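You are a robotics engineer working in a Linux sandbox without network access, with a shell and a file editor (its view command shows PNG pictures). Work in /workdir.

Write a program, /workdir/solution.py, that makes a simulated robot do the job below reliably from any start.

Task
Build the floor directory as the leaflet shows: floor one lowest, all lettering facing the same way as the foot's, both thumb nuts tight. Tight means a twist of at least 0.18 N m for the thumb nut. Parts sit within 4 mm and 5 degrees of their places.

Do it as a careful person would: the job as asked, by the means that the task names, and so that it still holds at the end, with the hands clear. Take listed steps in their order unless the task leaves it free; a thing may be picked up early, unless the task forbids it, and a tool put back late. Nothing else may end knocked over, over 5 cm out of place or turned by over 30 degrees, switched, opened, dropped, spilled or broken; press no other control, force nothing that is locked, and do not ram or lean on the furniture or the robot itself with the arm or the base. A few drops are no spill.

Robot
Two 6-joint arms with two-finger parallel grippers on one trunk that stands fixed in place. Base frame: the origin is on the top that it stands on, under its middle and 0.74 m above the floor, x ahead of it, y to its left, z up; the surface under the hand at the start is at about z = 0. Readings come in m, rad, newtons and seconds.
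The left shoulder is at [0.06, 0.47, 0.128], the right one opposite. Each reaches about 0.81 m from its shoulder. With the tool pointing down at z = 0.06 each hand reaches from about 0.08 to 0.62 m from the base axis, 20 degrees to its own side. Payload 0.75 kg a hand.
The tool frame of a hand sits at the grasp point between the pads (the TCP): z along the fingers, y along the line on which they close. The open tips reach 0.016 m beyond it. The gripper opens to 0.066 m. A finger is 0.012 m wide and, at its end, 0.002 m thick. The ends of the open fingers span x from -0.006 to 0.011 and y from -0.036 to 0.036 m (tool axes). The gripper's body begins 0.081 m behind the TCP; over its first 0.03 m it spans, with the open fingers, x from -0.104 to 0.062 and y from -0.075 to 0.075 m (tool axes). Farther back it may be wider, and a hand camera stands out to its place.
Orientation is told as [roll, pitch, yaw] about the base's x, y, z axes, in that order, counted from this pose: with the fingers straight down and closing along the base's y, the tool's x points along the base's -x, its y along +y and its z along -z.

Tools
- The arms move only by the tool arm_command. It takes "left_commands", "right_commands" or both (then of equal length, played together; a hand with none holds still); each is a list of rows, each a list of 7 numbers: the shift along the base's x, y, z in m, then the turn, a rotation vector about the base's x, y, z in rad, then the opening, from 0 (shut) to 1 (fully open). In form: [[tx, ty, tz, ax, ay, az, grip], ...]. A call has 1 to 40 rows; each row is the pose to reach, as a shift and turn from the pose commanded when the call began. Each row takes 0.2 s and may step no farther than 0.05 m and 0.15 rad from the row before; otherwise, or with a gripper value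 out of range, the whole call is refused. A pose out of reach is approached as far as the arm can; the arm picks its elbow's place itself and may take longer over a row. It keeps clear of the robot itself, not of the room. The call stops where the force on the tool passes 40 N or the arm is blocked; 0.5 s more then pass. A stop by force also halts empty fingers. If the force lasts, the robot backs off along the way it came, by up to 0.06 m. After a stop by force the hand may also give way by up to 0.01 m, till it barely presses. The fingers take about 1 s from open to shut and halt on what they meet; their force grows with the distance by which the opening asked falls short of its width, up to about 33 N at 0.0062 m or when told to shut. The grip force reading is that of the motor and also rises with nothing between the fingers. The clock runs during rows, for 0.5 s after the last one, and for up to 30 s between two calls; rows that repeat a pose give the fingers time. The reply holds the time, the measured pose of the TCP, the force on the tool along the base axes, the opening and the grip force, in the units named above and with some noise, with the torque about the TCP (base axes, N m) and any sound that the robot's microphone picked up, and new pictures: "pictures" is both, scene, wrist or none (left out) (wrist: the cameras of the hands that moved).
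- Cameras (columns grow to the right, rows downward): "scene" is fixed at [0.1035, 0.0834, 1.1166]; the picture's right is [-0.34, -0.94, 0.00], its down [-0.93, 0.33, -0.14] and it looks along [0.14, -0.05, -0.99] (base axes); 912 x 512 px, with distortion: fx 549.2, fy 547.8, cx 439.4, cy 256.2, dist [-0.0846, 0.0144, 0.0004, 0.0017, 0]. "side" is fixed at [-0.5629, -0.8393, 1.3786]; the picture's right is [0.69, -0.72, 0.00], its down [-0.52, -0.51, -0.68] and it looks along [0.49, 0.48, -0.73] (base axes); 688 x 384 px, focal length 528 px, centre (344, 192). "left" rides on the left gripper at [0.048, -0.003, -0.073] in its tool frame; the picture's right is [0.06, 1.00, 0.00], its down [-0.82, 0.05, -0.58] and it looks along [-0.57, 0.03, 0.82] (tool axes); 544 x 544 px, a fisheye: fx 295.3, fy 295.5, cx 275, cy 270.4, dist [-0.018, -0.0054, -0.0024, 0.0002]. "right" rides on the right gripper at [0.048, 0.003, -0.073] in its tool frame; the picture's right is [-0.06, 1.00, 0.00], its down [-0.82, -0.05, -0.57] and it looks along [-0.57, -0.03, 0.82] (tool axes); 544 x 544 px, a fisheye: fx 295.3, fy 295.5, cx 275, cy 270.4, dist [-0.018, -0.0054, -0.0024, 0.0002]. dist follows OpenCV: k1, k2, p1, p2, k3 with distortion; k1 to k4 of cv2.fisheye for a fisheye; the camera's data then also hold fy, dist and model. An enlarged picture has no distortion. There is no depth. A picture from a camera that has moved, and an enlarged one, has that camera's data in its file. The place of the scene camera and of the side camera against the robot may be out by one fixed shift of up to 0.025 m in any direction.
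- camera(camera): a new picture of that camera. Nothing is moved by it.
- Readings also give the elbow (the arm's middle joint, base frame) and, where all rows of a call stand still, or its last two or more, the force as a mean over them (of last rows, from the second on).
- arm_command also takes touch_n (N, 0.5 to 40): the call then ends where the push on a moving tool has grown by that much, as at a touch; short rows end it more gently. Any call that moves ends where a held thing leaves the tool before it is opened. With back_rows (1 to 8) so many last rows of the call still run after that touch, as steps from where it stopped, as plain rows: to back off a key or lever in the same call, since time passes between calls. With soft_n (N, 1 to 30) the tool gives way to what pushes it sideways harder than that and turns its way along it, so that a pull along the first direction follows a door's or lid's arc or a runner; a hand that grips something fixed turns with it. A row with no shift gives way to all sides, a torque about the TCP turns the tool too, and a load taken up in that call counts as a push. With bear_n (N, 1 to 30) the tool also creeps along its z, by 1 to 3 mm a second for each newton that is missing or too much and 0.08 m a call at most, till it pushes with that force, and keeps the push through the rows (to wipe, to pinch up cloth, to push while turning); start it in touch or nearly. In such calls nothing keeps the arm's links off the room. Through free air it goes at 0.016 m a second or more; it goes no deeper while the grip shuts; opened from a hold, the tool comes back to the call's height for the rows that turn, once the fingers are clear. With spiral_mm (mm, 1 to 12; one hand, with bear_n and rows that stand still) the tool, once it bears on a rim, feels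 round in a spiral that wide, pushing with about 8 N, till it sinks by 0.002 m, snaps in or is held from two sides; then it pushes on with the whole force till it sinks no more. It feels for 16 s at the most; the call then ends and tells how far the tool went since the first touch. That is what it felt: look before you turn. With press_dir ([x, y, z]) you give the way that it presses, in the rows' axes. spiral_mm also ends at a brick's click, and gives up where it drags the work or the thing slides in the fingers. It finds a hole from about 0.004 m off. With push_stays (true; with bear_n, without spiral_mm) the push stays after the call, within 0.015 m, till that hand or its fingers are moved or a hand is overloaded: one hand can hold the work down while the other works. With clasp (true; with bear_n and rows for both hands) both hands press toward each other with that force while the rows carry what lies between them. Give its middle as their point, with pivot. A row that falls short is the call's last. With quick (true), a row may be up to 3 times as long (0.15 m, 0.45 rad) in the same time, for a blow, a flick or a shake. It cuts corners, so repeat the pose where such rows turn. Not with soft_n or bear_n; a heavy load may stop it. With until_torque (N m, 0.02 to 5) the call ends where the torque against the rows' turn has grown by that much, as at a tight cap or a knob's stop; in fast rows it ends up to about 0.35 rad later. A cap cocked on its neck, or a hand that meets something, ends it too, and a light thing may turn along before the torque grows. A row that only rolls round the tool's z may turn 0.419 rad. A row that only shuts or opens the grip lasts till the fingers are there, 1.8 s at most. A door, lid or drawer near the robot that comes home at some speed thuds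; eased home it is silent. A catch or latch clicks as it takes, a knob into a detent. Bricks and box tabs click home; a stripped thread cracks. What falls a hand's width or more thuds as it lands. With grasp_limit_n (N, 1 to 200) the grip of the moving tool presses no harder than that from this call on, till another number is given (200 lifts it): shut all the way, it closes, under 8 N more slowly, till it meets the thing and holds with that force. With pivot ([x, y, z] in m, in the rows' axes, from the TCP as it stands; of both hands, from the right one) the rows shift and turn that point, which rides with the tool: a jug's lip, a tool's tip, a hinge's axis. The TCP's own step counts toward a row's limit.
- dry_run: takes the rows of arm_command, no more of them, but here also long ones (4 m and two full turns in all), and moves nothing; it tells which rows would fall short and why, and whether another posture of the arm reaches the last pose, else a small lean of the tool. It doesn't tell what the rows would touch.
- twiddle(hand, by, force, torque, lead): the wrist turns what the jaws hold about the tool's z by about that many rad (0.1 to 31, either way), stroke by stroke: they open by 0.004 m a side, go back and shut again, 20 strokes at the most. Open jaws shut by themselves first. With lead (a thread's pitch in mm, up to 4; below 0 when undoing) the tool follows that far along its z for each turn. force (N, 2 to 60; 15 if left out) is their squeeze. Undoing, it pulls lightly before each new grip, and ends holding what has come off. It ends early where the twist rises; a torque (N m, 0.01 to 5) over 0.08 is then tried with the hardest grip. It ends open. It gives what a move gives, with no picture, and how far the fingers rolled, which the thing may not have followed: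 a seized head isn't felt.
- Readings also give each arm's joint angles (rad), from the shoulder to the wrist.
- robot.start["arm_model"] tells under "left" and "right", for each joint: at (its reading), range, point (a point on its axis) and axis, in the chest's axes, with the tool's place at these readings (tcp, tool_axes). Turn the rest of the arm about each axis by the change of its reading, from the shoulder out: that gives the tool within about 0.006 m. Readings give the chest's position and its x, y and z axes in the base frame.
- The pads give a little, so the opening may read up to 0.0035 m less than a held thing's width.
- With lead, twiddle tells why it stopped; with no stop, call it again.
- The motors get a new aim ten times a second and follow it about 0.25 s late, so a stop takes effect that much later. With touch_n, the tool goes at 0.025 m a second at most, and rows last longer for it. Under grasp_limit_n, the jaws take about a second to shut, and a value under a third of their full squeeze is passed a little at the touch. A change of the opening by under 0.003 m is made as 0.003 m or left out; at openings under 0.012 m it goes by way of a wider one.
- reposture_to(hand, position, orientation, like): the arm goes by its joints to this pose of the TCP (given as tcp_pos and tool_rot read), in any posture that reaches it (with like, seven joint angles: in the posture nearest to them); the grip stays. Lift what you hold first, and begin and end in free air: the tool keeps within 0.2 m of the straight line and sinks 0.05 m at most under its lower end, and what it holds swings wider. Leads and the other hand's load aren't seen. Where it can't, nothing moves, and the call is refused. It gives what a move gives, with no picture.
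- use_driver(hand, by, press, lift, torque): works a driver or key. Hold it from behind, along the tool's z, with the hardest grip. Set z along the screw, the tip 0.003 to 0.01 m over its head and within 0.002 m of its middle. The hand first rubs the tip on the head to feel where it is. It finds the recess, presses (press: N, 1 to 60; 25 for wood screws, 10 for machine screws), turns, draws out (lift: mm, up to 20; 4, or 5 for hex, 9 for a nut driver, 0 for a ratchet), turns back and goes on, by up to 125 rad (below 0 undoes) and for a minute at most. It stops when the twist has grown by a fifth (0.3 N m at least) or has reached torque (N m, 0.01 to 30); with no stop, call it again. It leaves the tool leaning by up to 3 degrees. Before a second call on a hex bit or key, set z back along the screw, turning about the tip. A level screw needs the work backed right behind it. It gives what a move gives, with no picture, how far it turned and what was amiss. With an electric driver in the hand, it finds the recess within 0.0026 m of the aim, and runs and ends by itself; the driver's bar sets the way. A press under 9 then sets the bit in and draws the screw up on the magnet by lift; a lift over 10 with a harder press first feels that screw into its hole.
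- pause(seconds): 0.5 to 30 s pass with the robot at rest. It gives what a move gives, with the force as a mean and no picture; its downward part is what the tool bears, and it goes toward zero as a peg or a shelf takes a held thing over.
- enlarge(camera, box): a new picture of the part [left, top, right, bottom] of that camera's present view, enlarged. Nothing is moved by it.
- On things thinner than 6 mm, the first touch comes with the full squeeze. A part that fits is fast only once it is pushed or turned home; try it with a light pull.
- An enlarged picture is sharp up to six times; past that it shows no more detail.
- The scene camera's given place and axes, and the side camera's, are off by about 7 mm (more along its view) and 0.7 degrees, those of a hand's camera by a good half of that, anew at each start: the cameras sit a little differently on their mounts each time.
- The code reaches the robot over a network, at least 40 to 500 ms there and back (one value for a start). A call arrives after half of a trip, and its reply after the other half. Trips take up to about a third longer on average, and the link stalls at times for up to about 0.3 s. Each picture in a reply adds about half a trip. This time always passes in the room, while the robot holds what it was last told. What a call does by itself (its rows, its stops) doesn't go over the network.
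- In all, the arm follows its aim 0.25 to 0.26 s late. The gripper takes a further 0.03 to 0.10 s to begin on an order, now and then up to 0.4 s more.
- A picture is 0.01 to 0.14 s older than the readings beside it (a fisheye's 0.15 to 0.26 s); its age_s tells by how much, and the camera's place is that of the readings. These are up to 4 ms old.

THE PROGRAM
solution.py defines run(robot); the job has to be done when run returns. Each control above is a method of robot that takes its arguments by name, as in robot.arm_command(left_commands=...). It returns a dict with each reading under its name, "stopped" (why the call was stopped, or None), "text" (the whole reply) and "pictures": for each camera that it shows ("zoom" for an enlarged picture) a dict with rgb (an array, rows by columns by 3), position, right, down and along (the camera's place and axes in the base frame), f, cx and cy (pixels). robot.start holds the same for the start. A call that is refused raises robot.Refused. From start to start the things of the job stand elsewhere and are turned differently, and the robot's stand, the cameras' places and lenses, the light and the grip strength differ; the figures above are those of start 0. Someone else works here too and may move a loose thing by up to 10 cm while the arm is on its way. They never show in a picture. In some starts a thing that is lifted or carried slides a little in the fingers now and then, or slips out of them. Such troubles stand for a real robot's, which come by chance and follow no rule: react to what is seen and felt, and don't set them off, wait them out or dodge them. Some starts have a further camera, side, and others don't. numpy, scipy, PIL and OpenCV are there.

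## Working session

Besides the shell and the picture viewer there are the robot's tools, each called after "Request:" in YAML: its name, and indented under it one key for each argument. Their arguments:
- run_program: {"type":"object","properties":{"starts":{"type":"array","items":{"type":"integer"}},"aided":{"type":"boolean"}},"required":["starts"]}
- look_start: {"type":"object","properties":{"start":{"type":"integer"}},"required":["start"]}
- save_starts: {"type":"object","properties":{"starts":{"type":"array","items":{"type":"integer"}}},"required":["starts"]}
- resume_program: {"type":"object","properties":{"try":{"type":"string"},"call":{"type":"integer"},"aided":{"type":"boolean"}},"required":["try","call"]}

Start 0 reads:
time_s: 0.0
left_tcp_pos: [0.2931, 0.3434, 0.312]
left_tool_rot: [0.005, 0.006, 0.0]
left_ft_force: [-0.7, 0.2, 0.4]
left_wrist_torque: [0.0, 0.02, -0.02]
left_finger_gap: 0.066
left_grip_force: 0.1
left_joint angles: [0.499, -0.271, 0.0, 1.576, -0.002, 1.843, 0.497]
left_elbow: [0.0402, 0.481, 0.433]
right_tcp_pos: [0.3962, -0.4698, 0.204]
right_tool_rot: [-0.002, 0.01, 0.005]
right_ft_force: [-0.4, -0.3, 0.0]
right_wrist_torque: [0.0, -0.03, 0.0]
right_finger_gap: 0.066
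right_grip_force: 0.1
right_joint angles: [0.002, -0.066, 0.0, 1.73, -0.002, 1.491, -0.003]
right_elbow: [0.099, -0.4699, 0.4311]
chest position: [-0.0, 0.0, 0.1279]
chest axes: [[1.0, 0.0, 0.0], [0.0, 1.0, 0.0], [0.0, 0.0, 1.0]]
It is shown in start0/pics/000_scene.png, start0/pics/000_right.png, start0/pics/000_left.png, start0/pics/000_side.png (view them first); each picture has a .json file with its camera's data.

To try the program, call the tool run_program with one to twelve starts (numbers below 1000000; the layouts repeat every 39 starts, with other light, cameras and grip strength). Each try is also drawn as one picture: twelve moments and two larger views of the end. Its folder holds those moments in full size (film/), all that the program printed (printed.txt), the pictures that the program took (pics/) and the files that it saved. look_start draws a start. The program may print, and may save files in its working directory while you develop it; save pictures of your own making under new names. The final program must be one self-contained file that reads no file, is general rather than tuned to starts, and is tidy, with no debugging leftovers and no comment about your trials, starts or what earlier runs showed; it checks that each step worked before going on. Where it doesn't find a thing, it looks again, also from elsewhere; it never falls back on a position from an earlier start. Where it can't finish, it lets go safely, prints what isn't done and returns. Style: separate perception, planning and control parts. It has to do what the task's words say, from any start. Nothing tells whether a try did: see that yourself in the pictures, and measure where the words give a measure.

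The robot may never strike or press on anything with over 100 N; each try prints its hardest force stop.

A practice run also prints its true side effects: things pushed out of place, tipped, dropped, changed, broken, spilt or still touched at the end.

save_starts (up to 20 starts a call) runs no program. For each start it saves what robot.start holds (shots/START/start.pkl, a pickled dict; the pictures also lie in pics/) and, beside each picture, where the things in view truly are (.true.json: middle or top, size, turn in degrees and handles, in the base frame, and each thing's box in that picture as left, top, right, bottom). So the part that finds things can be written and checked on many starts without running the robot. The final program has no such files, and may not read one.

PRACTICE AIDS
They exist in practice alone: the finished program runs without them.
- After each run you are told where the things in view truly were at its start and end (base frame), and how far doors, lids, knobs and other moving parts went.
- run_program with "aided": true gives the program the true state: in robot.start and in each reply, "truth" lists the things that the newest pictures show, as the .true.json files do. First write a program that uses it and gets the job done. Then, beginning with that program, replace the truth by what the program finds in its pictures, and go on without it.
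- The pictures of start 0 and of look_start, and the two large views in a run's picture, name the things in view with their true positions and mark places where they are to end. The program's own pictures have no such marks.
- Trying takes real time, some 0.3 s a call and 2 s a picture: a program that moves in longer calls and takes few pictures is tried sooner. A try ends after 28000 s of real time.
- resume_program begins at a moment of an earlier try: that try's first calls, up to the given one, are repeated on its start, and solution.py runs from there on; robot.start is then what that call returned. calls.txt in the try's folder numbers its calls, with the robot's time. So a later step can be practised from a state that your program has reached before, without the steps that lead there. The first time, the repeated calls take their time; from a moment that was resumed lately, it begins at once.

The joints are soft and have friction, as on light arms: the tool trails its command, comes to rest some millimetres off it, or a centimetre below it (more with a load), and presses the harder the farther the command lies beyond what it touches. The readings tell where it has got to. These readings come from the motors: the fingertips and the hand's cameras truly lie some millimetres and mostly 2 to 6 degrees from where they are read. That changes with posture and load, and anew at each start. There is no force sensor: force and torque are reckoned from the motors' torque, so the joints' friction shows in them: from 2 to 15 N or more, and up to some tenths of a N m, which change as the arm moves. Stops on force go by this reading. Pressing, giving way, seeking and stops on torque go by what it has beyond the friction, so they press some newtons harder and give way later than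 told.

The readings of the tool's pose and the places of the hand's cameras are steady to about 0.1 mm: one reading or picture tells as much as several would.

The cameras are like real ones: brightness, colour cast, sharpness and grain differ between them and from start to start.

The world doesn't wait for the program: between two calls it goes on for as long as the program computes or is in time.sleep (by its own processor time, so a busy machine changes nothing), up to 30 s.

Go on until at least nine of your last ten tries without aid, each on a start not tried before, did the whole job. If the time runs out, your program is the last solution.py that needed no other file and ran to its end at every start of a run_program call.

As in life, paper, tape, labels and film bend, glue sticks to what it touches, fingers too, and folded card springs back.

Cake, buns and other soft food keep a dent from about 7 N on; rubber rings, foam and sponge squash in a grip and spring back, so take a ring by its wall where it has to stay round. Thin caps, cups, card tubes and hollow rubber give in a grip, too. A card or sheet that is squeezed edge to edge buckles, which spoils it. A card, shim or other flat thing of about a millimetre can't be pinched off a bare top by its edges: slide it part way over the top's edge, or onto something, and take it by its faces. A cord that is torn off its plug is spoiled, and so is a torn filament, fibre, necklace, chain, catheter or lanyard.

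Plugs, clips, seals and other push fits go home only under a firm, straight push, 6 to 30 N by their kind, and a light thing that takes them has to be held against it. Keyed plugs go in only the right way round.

```bash
cd /workdir; ls -laR . | head -60; nproc; free -g; python3 -c "import sys; print(sys.version)"; pip list 2>/dev/null
```

```text
.:
total 16
drwxr-xr-x  4 agent agent 4096 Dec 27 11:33 .
drwxr-xr-x 22 root  root  4096 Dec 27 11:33 ..
drwxr-xr-x  2 agent agent 4096 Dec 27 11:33 pics
drwxr-xr-x  3 agent agent 4096 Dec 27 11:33 start0

./pics:
total 8
drwxr-xr-x 2 agent agent 4096 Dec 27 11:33 .
drwxr-xr-x 4 agent agent 4096 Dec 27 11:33 ..

./start0:
total 12
drwxr-xr-x 3 agent agent 4096 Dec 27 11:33 .
drwxr-xr-x 4 agent agent 4096 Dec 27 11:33 ..
drwxr-xr-x 2 agent agent 4096 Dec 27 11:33 pics

./start0/pics:
total 1644
drwxr-xr-x 2 agent agent   4096 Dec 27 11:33 .
drwxr-xr-x 3 agent agent   4096 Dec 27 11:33 ..
-rw-r--r-- 1 agent agent    275 Jan  1  1970 000_left.json
-rw-r--r-- 1 agent agent 359733 Jan  1  1970 000_left.png
-rw-r--r-- 1 agent agent    278 Jan  1  1970 000_right.json
-rw-r--r-- 1 agent agent 290850 Jan  1  1970 000_right.png
-rw-r--r-- 1 agent agent    277 Jan  1  1970 000_scene.json
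-rw-r--r-- 1 agent agent 653099 Jan  1  1970 000_scene.png
-rw-r--r-- 1 agent agent    200 Jan  1  1970 000_side.json
-rw-r--r-- 1 agent agent 347862 Jan  1  1970 000_side.png
2
               total        used        free      shared  buff/cache   available
Mem:               3           0           3           0           0           3
Swap:              0           0           0
3.13.15 (main, Aug  5 2026, 12:25:43) [GCC 15.3.0]
```

View /workdir/start0/pics/000_scene.png

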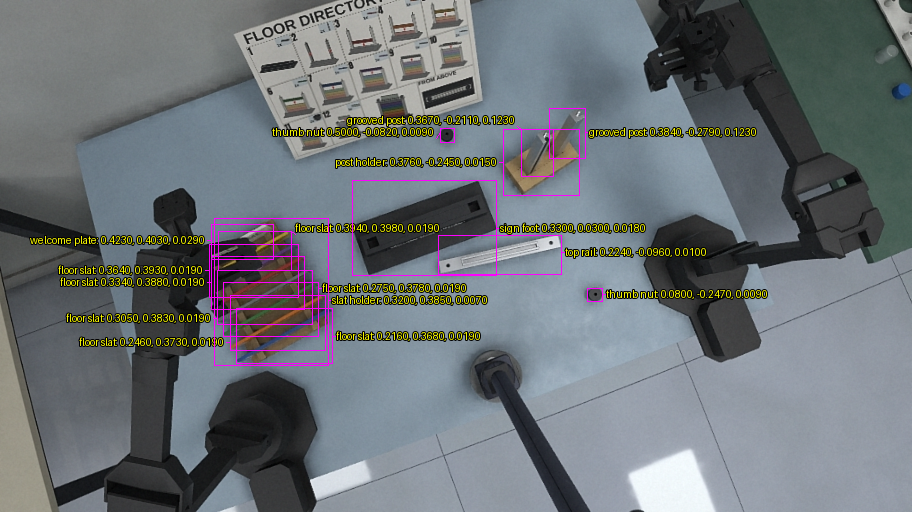

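View /workdir/start0/pics/000_right.png

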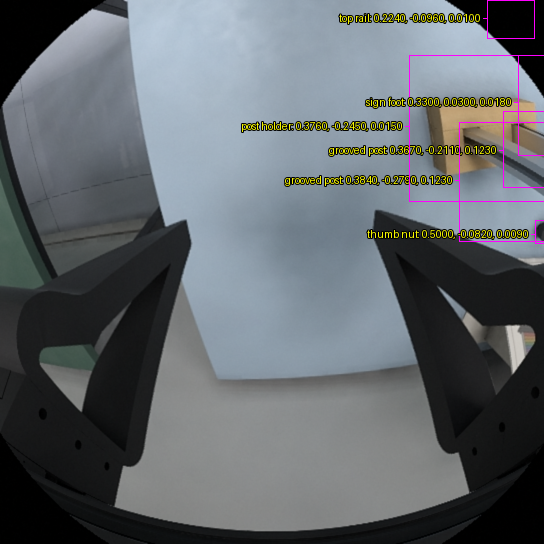

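View /workdir/start0/pics/000_left.png

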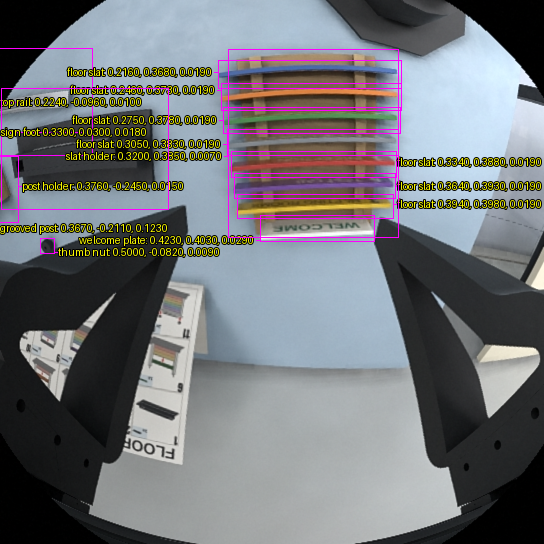

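View /workdir/start0/pics/000_side.png

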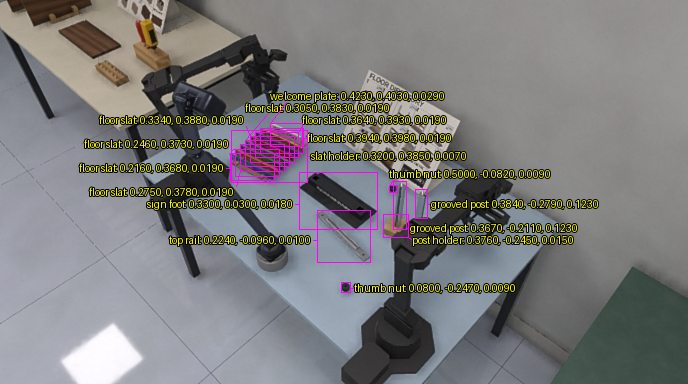

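```bash
cd /workdir; cat start0/pics/*.json; python3 -c "
import numpy, scipy, cv2, PIL; print(numpy.__version__, scipy.__version__, cv2.__version__, PIL.__version__)"; python3 -c "import matplotlib" ; python3 -c "import sklearn"; python3 -c "import torch"; which gcc g++; fc-list | head
```

```text
{"position": [0.2459, 0.3396, 0.3846], "right": [-0.0586, 0.9982, 0.0063], "down": [0.8199, 0.0446, 0.5706], "along": [0.5694, 0.0386, -0.8212], "f": 295.3, "cx": 275.0, "cy": 270.4, "fy": 295.5, "dist": [-0.018, -0.0054, -0.0024, 0.0002], "model": "fisheye", "age_s": 0.156}{"position": [0.3493, -0.4672, 0.2781], "right": [0.0549, 0.9985, -0.0021], "down": [0.8235, -0.0441, 0.5657], "along": [0.5647, -0.0328, -0.8246], "f": 295.3, "cx": 275.0, "cy": 270.4, "fy": 295.5, "dist": [-0.018, -0.0054, -0.0024, 0.0002], "model": "fisheye", "age_s": 0.235}{"position": [0.1035, 0.0834, 1.1166], "right": [-0.3379, -0.9412, 0.0], "down": [-0.9314, 0.3343, -0.1441], "along": [0.1356, -0.0487, -0.9896], "f": 549.2, "cx": 439.4, "cy": 256.2, "fy": 547.8, "dist": [-0.0846, 0.0144, 0.0004, 0.0017, 0], "model": "radial", "age_s": 0.131}{"position": [-0.5629, -0.8393, 1.3786], "right": [0.6949, -0.7191, 0.0], "down": [-0.5245, -0.5069, -0.6841], "along": [0.4919, 0.4754, -0.7294], "f": 527.5, "cx": 344.0, "cy": 192.0, "age_s": 0.116}2.3.5 1.16.1 4.12.0 12.3.0Traceback (most recent call last):
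  File "<string>", line 1, in <module>
    import matplotlib
ModuleNotFoundError: No module named 'matplotlib'
Traceback (most recent call last):
  File "<string>", line 1, in <module>
    import sklearn
ModuleNotFoundError: No module named 'sklearn'
Traceback (most recent call last):
  File "<string>", line 1, in <module>
    import torch
ModuleNotFoundError: No module named 'torch'
which: no gcc in (/usr/local/sbin:/usr/local/bin:/usr/sbin:/usr/bin:/sbin:/bin)
which: no g++ in (/usr/local/sbin:/usr/local/bin:/usr/sbin:/usr/bin:/sbin:/bin)
bash: fc-list: command not found
```

Request:
save_starts:
  starts: [0,1,2,3,4,5,6,7,8,9,10,11,12,13,14,15,16,17,18,19]

```text
shots/0: start.pkl, pics/000_scene.true.json, pics/000_right.true.json, pics/000_left.true.json, pics/000_side.true.json
shots/1: start.pkl, pics/000_scene.true.json, pics/000_right.true.json, pics/000_left.true.json, pics/000_side.true.json
shots/2: start.pkl, pics/000_scene.true.json, pics/000_right.true.json, pics/000_left.true.json, pics/000_side.true.json
shots/3: start.pkl, pics/000_scene.true.json, pics/000_right.true.json, pics/000_left.true.json, pics/000_side.true.json
shots/4: start.pkl, pics/000_scene.true.json, pics/000_right.true.json, pics/000_left.true.json, pics/000_side.true.json
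shots/5: start.pkl, pics/000_scene.true.json, pics/000_right.true.json, pics/000_left.true.json, pics/000_side.true.json
shots/6: start.pkl, pics/000_scene.true.json, pics/000_right.true.json, pics/000_left.true.json, pics/000_side.true.json
shots/7: start.pkl, pics/000_scene.true.json, pics/000_right.true.json, pics/000_left.true.json, pics/000_side.true.json
shots/8: start.pkl, pics/000_scene.true.json, pics/000_right.true.json, pics/000_left.true.json, pics/000_side.true.json
shots/9: start.pkl, pics/000_scene.true.json, pics/000_right.true.json, pics/000_left.true.json, pics/000_side.true.json
shots/10: start.pkl, pics/000_scene.true.json, pics/000_right.true.json, pics/000_left.true.json, pics/000_side.true.json
shots/11: start.pkl, pics/000_scene.true.json, pics/000_right.true.json, pics/000_left.true.json, pics/000_side.true.json
shots/12: start.pkl, pics/000_scene.true.json, pics/000_right.true.json, pics/000_left.true.json, pics/000_side.true.json
shots/13: start.pkl, pics/000_scene.true.json, pics/000_right.true.json, pics/000_left.true.json, pics/000_side.true.json
shots/14: start.pkl, pics/000_scene.true.json, pics/000_right.true.json, pics/000_left.true.json, pics/000_side.true.json
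shots/15: start.pkl, pics/000_scene.true.json, pics/000_right.true.json, pics/000_left.true.json, pics/000_side.true.json
shots/16: start.pkl, pics/000_scene.true.json, pics/000_right.true.json, pics/000_left.true.json, pics/000_side.true.json
shots/17: start.pkl, pics/000_scene.true.json, pics/000_right.true.json, pics/000_left.true.json, pics/000_side.true.json
shots/18: start.pkl, pics/000_scene.true.json, pics/000_right.true.json, pics/000_left.true.json, pics/000_side.true.json
shots/19: start.pkl, pics/000_scene.true.json, pics/000_right.true.json, pics/000_left.true.json, pics/000_side.true.json
```

```bash
cd /workdir; ls -la shots/0 shots/0/pics; cat shots/0/pics/000_scene.true.json; python3 -c "
import pickle
d=pickle.load(open('shots/0/start.pkl','rb'))
for k,v in d.items():
    if k=='pictures':
        for c,p in v.items(): print(c,{a:(b if a!='rgb' else b.shape) for a,b in p.items()})
    else: print(k,repr(v))
"
```

```text
shots/0:
total 3896
drwxr-xr-x  3 agent agent    4096 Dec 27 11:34 .
drwxr-xr-x 22 agent agent    4096 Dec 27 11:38 ..
drwxr-xr-x  2 agent agent    4096 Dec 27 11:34 pics
-rw-r--r--  1 agent agent 3974373 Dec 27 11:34 start.pkl

shots/0/pics:
total 1648
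drwxr-xr-x 2 agent agent   4096 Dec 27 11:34 .
drwxr-xr-x 3 agent agent   4096 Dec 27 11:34 ..
-rw-r--r-- 1 agent agent    275 Jan  1  1970 000_left.json
-rw-r--r-- 1 agent agent 351399 Jan  1  1970 000_left.png
-rw-r--r-- 1 agent agent   2683 Jan  1  1970 000_left.true.json
-rw-r--r-- 1 agent agent    278 Jan  1  1970 000_right.json
-rw-r--r-- 1 agent agent 295914 Jan  1  1970 000_right.png
-rw-r--r-- 1 agent agent   2459 Jan  1  1970 000_right.true.json
-rw-r--r-- 1 agent agent    277 Jan  1  1970 000_scene.json
-rw-r--r-- 1 agent agent 652167 Jan  1  1970 000_scene.png
-rw-r--r-- 1 agent agent   2754 Jan  1  1970 000_scene.true.json
-rw-r--r-- 1 agent agent    200 Jan  1  1970 000_side.json
-rw-r--r-- 1 agent agent 338101 Jan  1  1970 000_side.png
-rw-r--r-- 1 agent agent   2754 Jan  1  1970 000_side.true.json
{"time_s": 0.0, "things": [{"name": "grooved post", "centre": [0.367, -0.211, 0.123], "size": [0.02, 0.02, 0.233], "yaw": -166.0, "tilt": 0, "foot_top_z": [0.006, 0.24], "box": [521, 129, 553, 176]}, {"name": "grooved post", "centre": [0.384, -0.279, 0.123], "size": [0.02, 0.02, 0.233], "yaw": -76.0, "tilt": 0, "foot_top_z": [0.006, 0.24], "box": [549, 108, 585, 158]}, {"name": "top rail", "centre": [0.224, -0.096, 0.01], "size": [0.252, 0.026, 0.02], "yaw": -97.0, "tilt": 0, "foot_top_z": [0.0, 0.02], "box": [438, 235, 561, 274]}, {"name": "floor slat", "centre": [0.334, 0.388, 0.019], "size": [0.208, 0.006, 0.026], "yaw": -80.0, "tilt": 0, "foot_top_z": [0.006, 0.032], "box": [211, 256, 304, 309]}, {"name": "floor slat", "centre": [0.246, 0.373, 0.019], "size": [0.208, 0.006, 0.026], "yaw": -80.0, "tilt": 0, "foot_top_z": [0.006, 0.032], "box": [230, 295, 325, 350]}, {"name": "floor slat", "centre": [0.394, 0.398, 0.019], "size": [0.208, 0.006, 0.026], "yaw":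 -80.0, "tilt": 0, "foot_top_z": [0.006, 0.032], "box": [218, 231, 291, 270]}, {"name": "floor slat", "centre": [0.275, 0.378, 0.019], "size": [0.208, 0.006, 0.026], "yaw": -80.0, "tilt": 0, "foot_top_z": [0.006, 0.032], "box": [223, 282, 318, 336]}, {"name": "floor slat", "centre": [0.216, 0.368, 0.019], "size": [0.208, 0.006, 0.026], "yaw": -80.0, "tilt": 0, "foot_top_z": [0.006, 0.032], "box": [236, 308, 332, 363]}, {"name": "floor slat", "centre": [0.364, 0.393, 0.019], "size": [0.208, 0.006, 0.026], "yaw": -80.0, "tilt": 0, "foot_top_z": [0.006, 0.032], "box": [209, 244, 298, 297]}, {"name": "floor slat", "centre": [0.305, 0.383, 0.019], "size": [0.208, 0.006, 0.026], "yaw": -80.0, "tilt": 0, "foot_top_z": [0.006, 0.032], "box": [217, 270, 312, 324]}, {"name": "welcome plate", "centre": [0.423, 0.403, 0.029], "size": [0.15, 0.006, 0.045], "yaw": -80.0, "tilt": 0, "foot_top_z": [0.006, 0.051], "box": [211, 224, 273, 259]}, {"name": "thumb nut", "centre": [0.5, -0.082, 0.009], "size": [0.027, 0.027, 0.018], "yaw": -103.0, "tilt": 0, "foot_top_z": [0.0, 0.018], "box": [440, 128, 454, 142]}, {"name": "thumb nut", "centre": [0.08, -0.247, 0.009], "size": [0.027, 0.027, 0.018], "yaw": 61.0, "tilt": 0, "foot_top_z": [0.0, 0.018], "box": [587, 288, 602, 301]}, {"name": "post holder", "centre": [0.376, -0.245, 0.015], "size": [0.14, 0.07, 0.03], "yaw": -76.0, "tilt": 0, "foot_top_z": [0.0, 0.03], "box": [503, 129, 579, 195]}, {"name": "slat holder", "centre": [0.32, 0.385, 0.007], "size": [0.17, 0.25, 0.014], "yaw": -80.0, "tilt": 0, "foot_top_z": [0.0, 0.014], "box": [214, 218, 328, 365]}, {"name": "sign foot", "centre": [0.33, 0.03, 0.018], "size": [0.28, 0.11, 0.036], "yaw": -90.0, "tilt": 0, "foot_top_z": [0.0, 0.036], "box": [352, 180, 496, 275]}]}stopped None
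text 'time_s: 0.0\nleft_tcp_pos: [0.2931, 0.3434, 0.312]\nleft_tool_rot: [0.005, 0.006, 0.0]\nleft_ft_force: [-0.7, 0.2, 0.4]\nleft_wrist_torque: [0.0, 0.02, -0.02]\nleft_finger_gap: 0.066\nleft_grip_force: 0.1\nleft_joint angles: [0.499, -0.271, 0.0, 1.576, -0.002, 1.843, 0.497]\nleft_elbow: [0.0402, 0.481, 0.433]\nright_tcp_pos: [0.3962, -0.4698, 0.204]\nright_tool_rot: [-0.002, 0.01, 0.005]\nright_ft_force: [-0.4, -0.3, 0.0]\nright_wrist_torque: [0.0, -0.03, 0.0]\nright_finger_gap: 0.066\nright_grip_force: 0.1\nright_joint angles: [0.002, -0.066, 0.0, 1.73, -0.002, 1.491, -0.003]\nright_elbow: [0.099, -0.4699, 0.4311]\nchest position: [-0.0, 0.0, 0.1279]\nchest axes: [[1.0, 0.0, 0.0], [0.0, 1.0, 0.0], [0.0, 0.0, 1.0]]'
time_s 0.0
left_tcp_pos [0.2931, 0.3434, 0.312]
left_tool_rot [0.005, 0.006, 0.0]
left_ft_force [-0.7, 0.2, 0.4]
left_wrist_torque [0.0, 0.02, -0.02]
left_finger_gap 0.066
left_grip_force 0.1
left_joint angles [0.499, -0.271, 0.0, 1.576, -0.002, 1.843, 0.497]
left_elbow [0.0402, 0.481, 0.433]
right_tcp_pos [0.3962, -0.4698, 0.204]
right_tool_rot [-0.002, 0.01, 0.005]
right_ft_force [-0.4, -0.3, 0.0]
right_wrist_torque [0.0, -0.03, 0.0]
right_finger_gap 0.066
right_grip_force 0.1
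right_joint angles [0.002, -0.066, 0.0, 1.73, -0.002, 1.491, -0.003]
right_elbow [0.099, -0.4699, 0.4311]
chest position [-0.0, 0.0, 0.1279]
chest axes [[1.0, 0.0, 0.0], [0.0, 1.0, 0.0], [0.0, 0.0, 1.0]]
scene {'position': array([0.1035, 0.0834, 1.1166]), 'right': array([-0.3379, -0.9412,  0.    ]), 'down': array([-0.9314,  0.3343, -0.1441]), 'along': array([ 0.1356, -0.0487, -0.9896]), 'f': 549.2, 'cx': 439.4, 'cy': 256.2, 'fy': 547.8, 'dist': array([-0.0846,  0.0144,  0.0004,  0.0017,  0.    ]), 'model': 'radial', 'age_s': 0.131, 'rgb': (512, 912, 3)}
right {'position': array([ 0.3493, -0.4672,  0.2781]), 'right': array([ 0.0549,  0.9985, -0.0021]), 'down': array([ 0.8235, -0.0441,  0.5657]), 'along': array([ 0.5647, -0.0328, -0.8246]), 'f': 295.3, 'cx': 275.0, 'cy': 270.4, 'fy': 295.5, 'dist': array([-0.018 , -0.0054, -0.0024,  0.0002]), 'model': 'fisheye', 'age_s': 0.235, 'rgb': (544, 544, 3)}
left {'position': array([0.2459, 0.3396, 0.3846]), 'right': array([-0.0586,  0.9982,  0.0063]), 'down': array([0.8199, 0.0446, 0.5706]), 'along': array([ 0.5694,  0.0386, -0.8212]), 'f': 295.3, 'cx': 275.0, 'cy': 270.4, 'fy': 295.5, 'dist': array([-0.018 , -0.0054, -0.0024,  0.0002]), 'model': 'fisheye', 'age_s': 0.156, 'rgb': (544, 544, 3)}
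side {'position': array([-0.5629, -0.8393,  1.3786]), 'right': array([ 0.6949, -0.7191,  0.    ]), 'down': array([-0.5245, -0.5069, -0.6841]), 'along': array([ 0.4919,  0.4754, -0.7294]), 'f': 527.5, 'cx': 344.0, 'cy': 192.0, 'age_s': 0.116, 'rgb': (384, 688, 3)}
arm_model {'left': {'at': [0.49864, -0.27088, 0.0, 1.57638, -0.00157, 1.84377, 0.49707], 'range': [[-3.05433, 3.05433], [-1.81514, 1.22173], [0.0, 0.0], [0.03491, 3.10669], [-3.05433, 3.05433], [-1.8326, 2.19911], [-3.05433, 3.05433]], 'point': [[0.06, 0.47, -0.048], [0.06, 0.47, 0.0], [0.06, 0.47, 0.0], [0.0399, 0.481, 0.305], [0.2094, 0.3887, 0.3575], [0.2941, 0.3425, 0.3837], [0.2935, 0.343, 0.279]], 'axis': [[0.0, 0.0, -1.0], [0.4782, 0.8782, 0.0], [0.0, 0.0, 0.0], [0.4782, 0.8782, 0.0], [-0.8475, 0.4615, -0.2623], [0.4779, 0.8784, 0.0016], [0.0059, -0.005, 1.0]], 'slides': [False, False, False, False, False, False, False], 'tcp': [0.293, 0.3435, 0.184], 'tool_axes': [[-1.0, 0.0004, 0.0051], [0.0005, 1.0, 0.005], [-0.0051, 0.005, -1.0]]}, 'right': {'at': [0.00157, -0.0665, 0.0, 1.7291, -0.00227, 1.49086, -0.00436], 'range': [[-3.05433, 3.05433], [-1.81514, 1.22173], [0.0, 0.0], [0.03491, 3.10669], [-3.05433, 3.05433], [-1.8326, 2.19911], [-3.05433, 3.05433]], 'point': [[0.06, -0.47, -0.048], [0.06, -0.47, 0.0], [0.06, -0.47, 0.0], [0.0995, -0.4699, 0.3033], [0.2986, -0.4696, 0.285], [0.3982, -0.4695, 0.2758], [0.397, -0.4697, 0.1711]], 'axis': [[0.0, 0.0, 1.0], [-0.0016, 1.0, 0.0], [0.0, 0.0, 0.0], [-0.0016, 1.0, 0.0], [0.9958, 0.0015, -0.0916], [-0.0018, 1.0, -0.0022], [-0.0118, -0.0022, -0.9999]], 'slides': [False, False, False, False, False, False, False], 'tcp': [0.396, -0.4699, 0.0761], 'tool_axes': [[-0.9999, -0.0053, 0.011], [-0.0053, 1.0, -0.0022], [-0.011, -0.0022, -0.9999]]}}
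```

Request:
save_starts:
  starts: [20,21,22,23,24,25,26,27,28,29,30,31,32,33,34,35,36,37,38]

```text
shots/20: start.pkl, pics/000_scene.true.json, pics/000_right.true.json, pics/000_left.true.json, pics/000_side.true.json
shots/21: start.pkl, pics/000_scene.true.json, pics/000_right.true.json, pics/000_left.true.json, pics/000_side.true.json
shots/22: start.pkl, pics/000_scene.true.json, pics/000_right.true.json, pics/000_left.true.json, pics/000_side.true.json
shots/23: start.pkl, pics/000_scene.true.json, pics/000_right.true.json, pics/000_left.true.json, pics/000_side.true.json
shots/24: start.pkl, pics/000_scene.true.json, pics/000_right.true.json, pics/000_left.true.json, pics/000_side.true.json
shots/25: start.pkl, pics/000_scene.true.json, pics/000_right.true.json, pics/000_left.true.json, pics/000_side.true.json
shots/26: start.pkl, pics/000_scene.true.json, pics/000_right.true.json, pics/000_left.true.json, pics/000_side.true.json
shots/27: start.pkl, pics/000_scene.true.json, pics/000_right.true.json, pics/000_left.true.json, pics/000_side.true.json
shots/28: start.pkl, pics/000_scene.true.json, pics/000_right.true.json, pics/000_left.true.json, pics/000_side.true.json
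shots/29: start.pkl, pics/000_scene.true.json, pics/000_right.true.json, pics/000_left.true.json, pics/000_side.true.json
shots/30: start.pkl, pics/000_scene.true.json, pics/000_right.true.json, pics/000_left.true.json, pics/000_side.true.json
shots/31: start.pkl, pics/000_scene.true.json, pics/000_right.true.json, pics/000_left.true.json, pics/000_side.true.json
shots/32: start.pkl, pics/000_scene.true.json, pics/000_right.true.json, pics/000_left.true.json, pics/000_side.true.json
shots/33: start.pkl, pics/000_scene.true.json, pics/000_right.true.json, pics/000_left.true.json, pics/000_side.true.json
shots/34: start.pkl, pics/000_scene.true.json, pics/000_right.true.json, pics/000_left.true.json, pics/000_side.true.json
shots/35: start.pkl, pics/000_scene.true.json, pics/000_right.true.json, pics/000_left.true.json, pics/000_side.true.json
shots/36: start.pkl, pics/000_scene.true.json, pics/000_right.true.json, pics/000_left.true.json, pics/000_side.true.json
shots/37: start.pkl, pics/000_scene.true.json, pics/000_right.true.json, pics/000_left.true.json, pics/000_side.true.json
shots/38: start.pkl, pics/000_scene.true.json, pics/000_right.true.json, pics/000_left.true.json, pics/000_side.true.json
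```

```bash
cd /workdir; mkdir -p v; cat > mont.py <<'E'
import sys, numpy as np, cv2
def mont(files, cols, scale=1.0, labels=None, out='v/m.png', crop=None):
    ims=[]
    for i,f in enumerate(files):
        im=cv2.imread(f) if isinstance(f,str) else f
        if crop: im=im[crop[1]:crop[3],crop[0]:crop[2]]
        im=cv2.resize(im,None,fx=scale,fy=scale,interpolation=cv2.INTER_AREA if scale<1 else cv2.INTER_CUBIC)
        cv2.putText(im,str(labels[i]) if labels else (f.split('/')[-1] if isinstance(f,str) else str(i)),(4,16),0,0.5,(0,255,255),1)
        ims.append(im)
    H=max(i.shape[0] for i in ims);W=max(i.shape[1] for i in ims)
    rows=(len(ims)+cols-1)//cols
    M=np.zeros((rows*H,cols*W,3),np.uint8)
    for k,im in enumerate(ims):
        r,c=divmod(k,cols); M[r*H:r*H+im.shape[0],c*W:c*W+im.shape[1]]=im
    cv2.imwrite(out,M)
E
python3 -c "
from mont import *
for k in range(0,39,12):
    n=list(range(k,min(k+12,39)))
    mont([f'shots/{i}/pics/000_scene.png' for i in n],3,0.7,n,f'v/sc{k}.png')
"
python3 - <<'E'
import json,pickle
for i in range(39):
    t=json.load(open(f'shots/{i}/pics/000_scene.true.json'))['things']
    d=pickle.load(open(f'shots/{i}/start.pkl','rb'))
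    s=''
    for x in t:
        if x['name'] in('sign foot','slat holder','post holder','top rail','thumb nut'):
            s+=f" {x['name'].split()[0][:4]}{x['name'].split()[1][:1]}({x['centre'][0]:.2f},{x['centre'][1]:.2f},{x['yaw']:.0f})"
    print(i,len(t),s,'side' in d['pictures'])
E
```

```text
0 16  topr(0.22,-0.10,-97) thumn(0.50,-0.08,-103) thumn(0.08,-0.25,61) posth(0.38,-0.24,-76) slath(0.32,0.39,-80) signf(0.33,0.03,-90) True
1 16  topr(0.40,-0.21,-106) thumn(0.12,-0.23,51) thumn(0.35,-0.41,-15) signf(0.28,-0.02,-90) slath(0.27,0.28,-79) True
2 16  topr(0.43,-0.31,82) thumn(0.17,-0.09,55) thumn(0.16,-0.03,-13) signf(0.33,-0.07,-90) slath(0.27,0.25,-88) posth(0.22,-0.33,-128) True
3 16  topr(0.41,-0.36,-76) thumn(0.33,-0.44,15) thumn(0.44,-0.19,-162) slath(0.35,0.23,-96) signf(0.33,-0.07,-90) posth(0.25,-0.32,-51) True
4 16  topr(0.44,-0.28,106) thumn(0.32,-0.31,-40) thumn(0.17,-0.08,-66) signf(0.33,0.03,-90) slath(0.32,0.33,-88) posth(0.19,-0.22,-94) True
5 16  topr(0.44,-0.40,173) thumn(0.39,-0.04,159) thumn(0.28,-0.21,-123) signf(0.28,-0.02,-90) slath(0.40,0.32,-90) True
6 16  topr(0.48,-0.31,76) thumn(0.24,-0.43,108) thumn(0.47,-0.03,-28) signf(0.33,-0.07,-90) slath(0.20,0.22,-95) posth(0.34,-0.34,-96) True
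7 15  topr(0.20,-0.35,169) thumn(0.23,0.01,24) thumn(0.43,-0.12,-60) slath(0.31,0.35,-122) posth(0.16,-0.21,-119) True
8 16  topr(0.45,-0.28,26) thumn(0.17,-0.08,83) thumn(0.42,0.01,-144) slath(0.33,0.36,-97) posth(0.22,-0.27,-97) True
9 16  topr(0.32,-0.35,-66) thumn(0.46,0.01,47) thumn(0.21,-0.23,-122) slath(0.31,0.32,-109) posth(0.13,-0.27,-82) signf(0.33,-0.02,-90) True
10 16  topr(0.43,-0.15,93) thumn(0.15,-0.03,176) thumn(0.15,-0.28,106) signf(0.28,-0.02,-90) slath(0.32,0.32,-103) True
11 16  topr(0.41,-0.04,-90) thumn(0.38,0.15,-14) thumn(0.19,-0.36,144) slath(0.32,0.36,-80) signf(0.28,0.08,-90) posth(0.25,-0.18,-53) True
12 16  topr(0.42,-0.32,-74) thumn(0.44,-0.14,140) thumn(0.17,-0.15,-32) slath(0.29,0.32,-105) posth(0.22,-0.29,-99) signf(0.28,0.03,-90) True
13 16  topr(0.26,-0.40,-23) thumn(0.46,0.03,76) thumn(0.45,-0.24,-25) signf(0.33,0.03,-90) slath(0.31,0.38,-120) posth(0.20,-0.23,-89) True
14 16  topr(0.43,-0.25,-113) thumn(0.42,0.06,-102) thumn(0.28,-0.20,2) slath(0.31,0.33,-100) posth(0.17,-0.21,-126) signf(0.33,0.03,-90) True
15 16  topr(0.43,-0.44,81) thumn(0.15,-0.16,81) thumn(0.14,-0.27,-64) signf(0.33,-0.07,-90) slath(0.19,0.26,-71) True
16 16  topr(0.45,-0.24,-81) thumn(0.47,-0.03,-93) thumn(0.24,-0.28,69) signf(0.33,-0.07,-90) slath(0.36,0.27,-73) True
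17 15  topr(0.04,-0.24,-73) thumn(0.17,0.01,-111) thumn(0.10,0.02,63) slath(0.32,0.34,-89) posth(0.27,-0.23,-68) True
18 16  topr(0.46,-0.50,177) thumn(0.15,-0.02,-166) thumn(0.08,-0.28,-174) slath(0.34,0.29,-78) signf(0.33,-0.07,-90) True
19 16  topr(0.39,-0.48,15) thumn(0.10,-0.19,65) thumn(0.16,-0.13,-61) signf(0.33,-0.07,-90) slath(0.20,0.25,-122) True
20 16  topr(0.50,-0.38,136) thumn(0.21,-0.16,81) thumn(0.21,-0.24,-96) slath(0.26,0.23,-100) signf(0.33,-0.07,-90) posth(0.27,-0.36,-112) True
21 15  topr(0.44,-0.28,-95) thumn(0.36,-0.28,126) thumn(0.13,-0.27,86) slath(0.30,0.37,-92) signf(0.33,0.03,-90) True
22 16  topr(0.53,-0.34,123) thumn(0.25,-0.24,89) thumn(0.42,-0.07,10) signf(0.33,-0.07,-90) slath(0.29,0.26,-72) True
23 16  topr(0.48,-0.20,102) thumn(0.42,-0.04,149) thumn(0.16,-0.09,123) slath(0.31,0.34,-120) posth(0.16,-0.25,-63) signf(0.33,0.03,-90) True
24 16  topr(0.41,-0.24,-80) thumn(0.09,-0.14,-88) thumn(0.43,0.08,57) signf(0.28,-0.02,-90) posth(0.23,-0.26,-100) True
25 16  topr(0.43,-0.24,-87) thumn(0.13,-0.23,99) thumn(0.37,-0.43,-122) signf(0.33,-0.07,-90) slath(0.33,0.24,-114) posth(0.26,-0.36,-115) True
26 16  topr(0.40,-0.24,-92) thumn(0.34,-0.24,-113) thumn(0.48,-0.29,89) signf(0.28,-0.02,-90) slath(0.20,0.27,-77) True
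27 16  topr(0.41,-0.37,-100) thumn(0.18,-0.13,-55) thumn(0.10,-0.16,-171) signf(0.33,-0.07,-90) slath(0.38,0.23,-99) True
28 16  topr(0.46,-0.30,93) thumn(0.07,-0.09,-166) thumn(0.54,-0.35,-93) signf(0.33,-0.07,-90) slath(0.26,0.22,-101) posth(0.31,-0.35,-54) True
29 16  topr(0.41,-0.27,-89) thumn(0.42,-0.05,26) thumn(0.36,-0.35,-37) slath(0.27,0.28,-92) signf(0.28,-0.02,-90) True
30 16  topr(0.48,-0.41,-89) thumn(0.43,-0.11,-131) thumn(0.41,-0.38,-150) signf(0.33,-0.12,-90) slath(0.25,0.19,-70) posth(0.14,-0.28,-99) True
31 16  topr(0.50,-0.32,-61) thumn(0.44,-0.06,157) thumn(0.35,-0.28,-57) signf(0.33,-0.07,-90) slath(0.30,0.24,-103) True
32 16  topr(0.43,-0.30,-171) thumn(0.34,-0.18,-152) thumn(0.22,-0.41,-98) signf(0.33,0.03,-90) slath(0.37,0.31,-89) posth(0.14,-0.22,-56) True
33 16  topr(0.34,-0.41,102) thumn(0.38,-0.00,110) thumn(0.42,-0.17,77) signf(0.28,-0.12,-90) slath(0.27,0.23,-76) True
34 16  topr(0.32,-0.34,-82) thumn(0.48,0.10,-63) thumn(0.13,-0.04,-54) slath(0.28,0.31,-61) posth(0.15,-0.27,-67) signf(0.33,-0.02,-90) True
35 16  topr(0.46,-0.39,-118) thumn(0.12,-0.25,-117) thumn(0.22,-0.42,137) signf(0.33,-0.12,-90) posth(0.31,-0.35,-90) slath(0.23,0.21,-66) True
36 16  topr(0.45,-0.14,-83) thumn(0.43,0.05,177) thumn(0.37,-0.36,13) signf(0.33,-0.07,-90) slath(0.26,0.24,-87) posth(0.17,-0.27,-86) True
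37 16  topr(0.49,-0.42,-132) thumn(0.42,-0.20,-64) thumn(0.06,-0.23,51) signf(0.28,-0.12,-90) slath(0.24,0.23,-119) True
38 16  topr(0.36,-0.47,87) thumn(0.21,-0.11,-81) thumn(0.36,-0.29,99) signf(0.33,-0.07,-90) slath(0.33,0.25,-83) True
```

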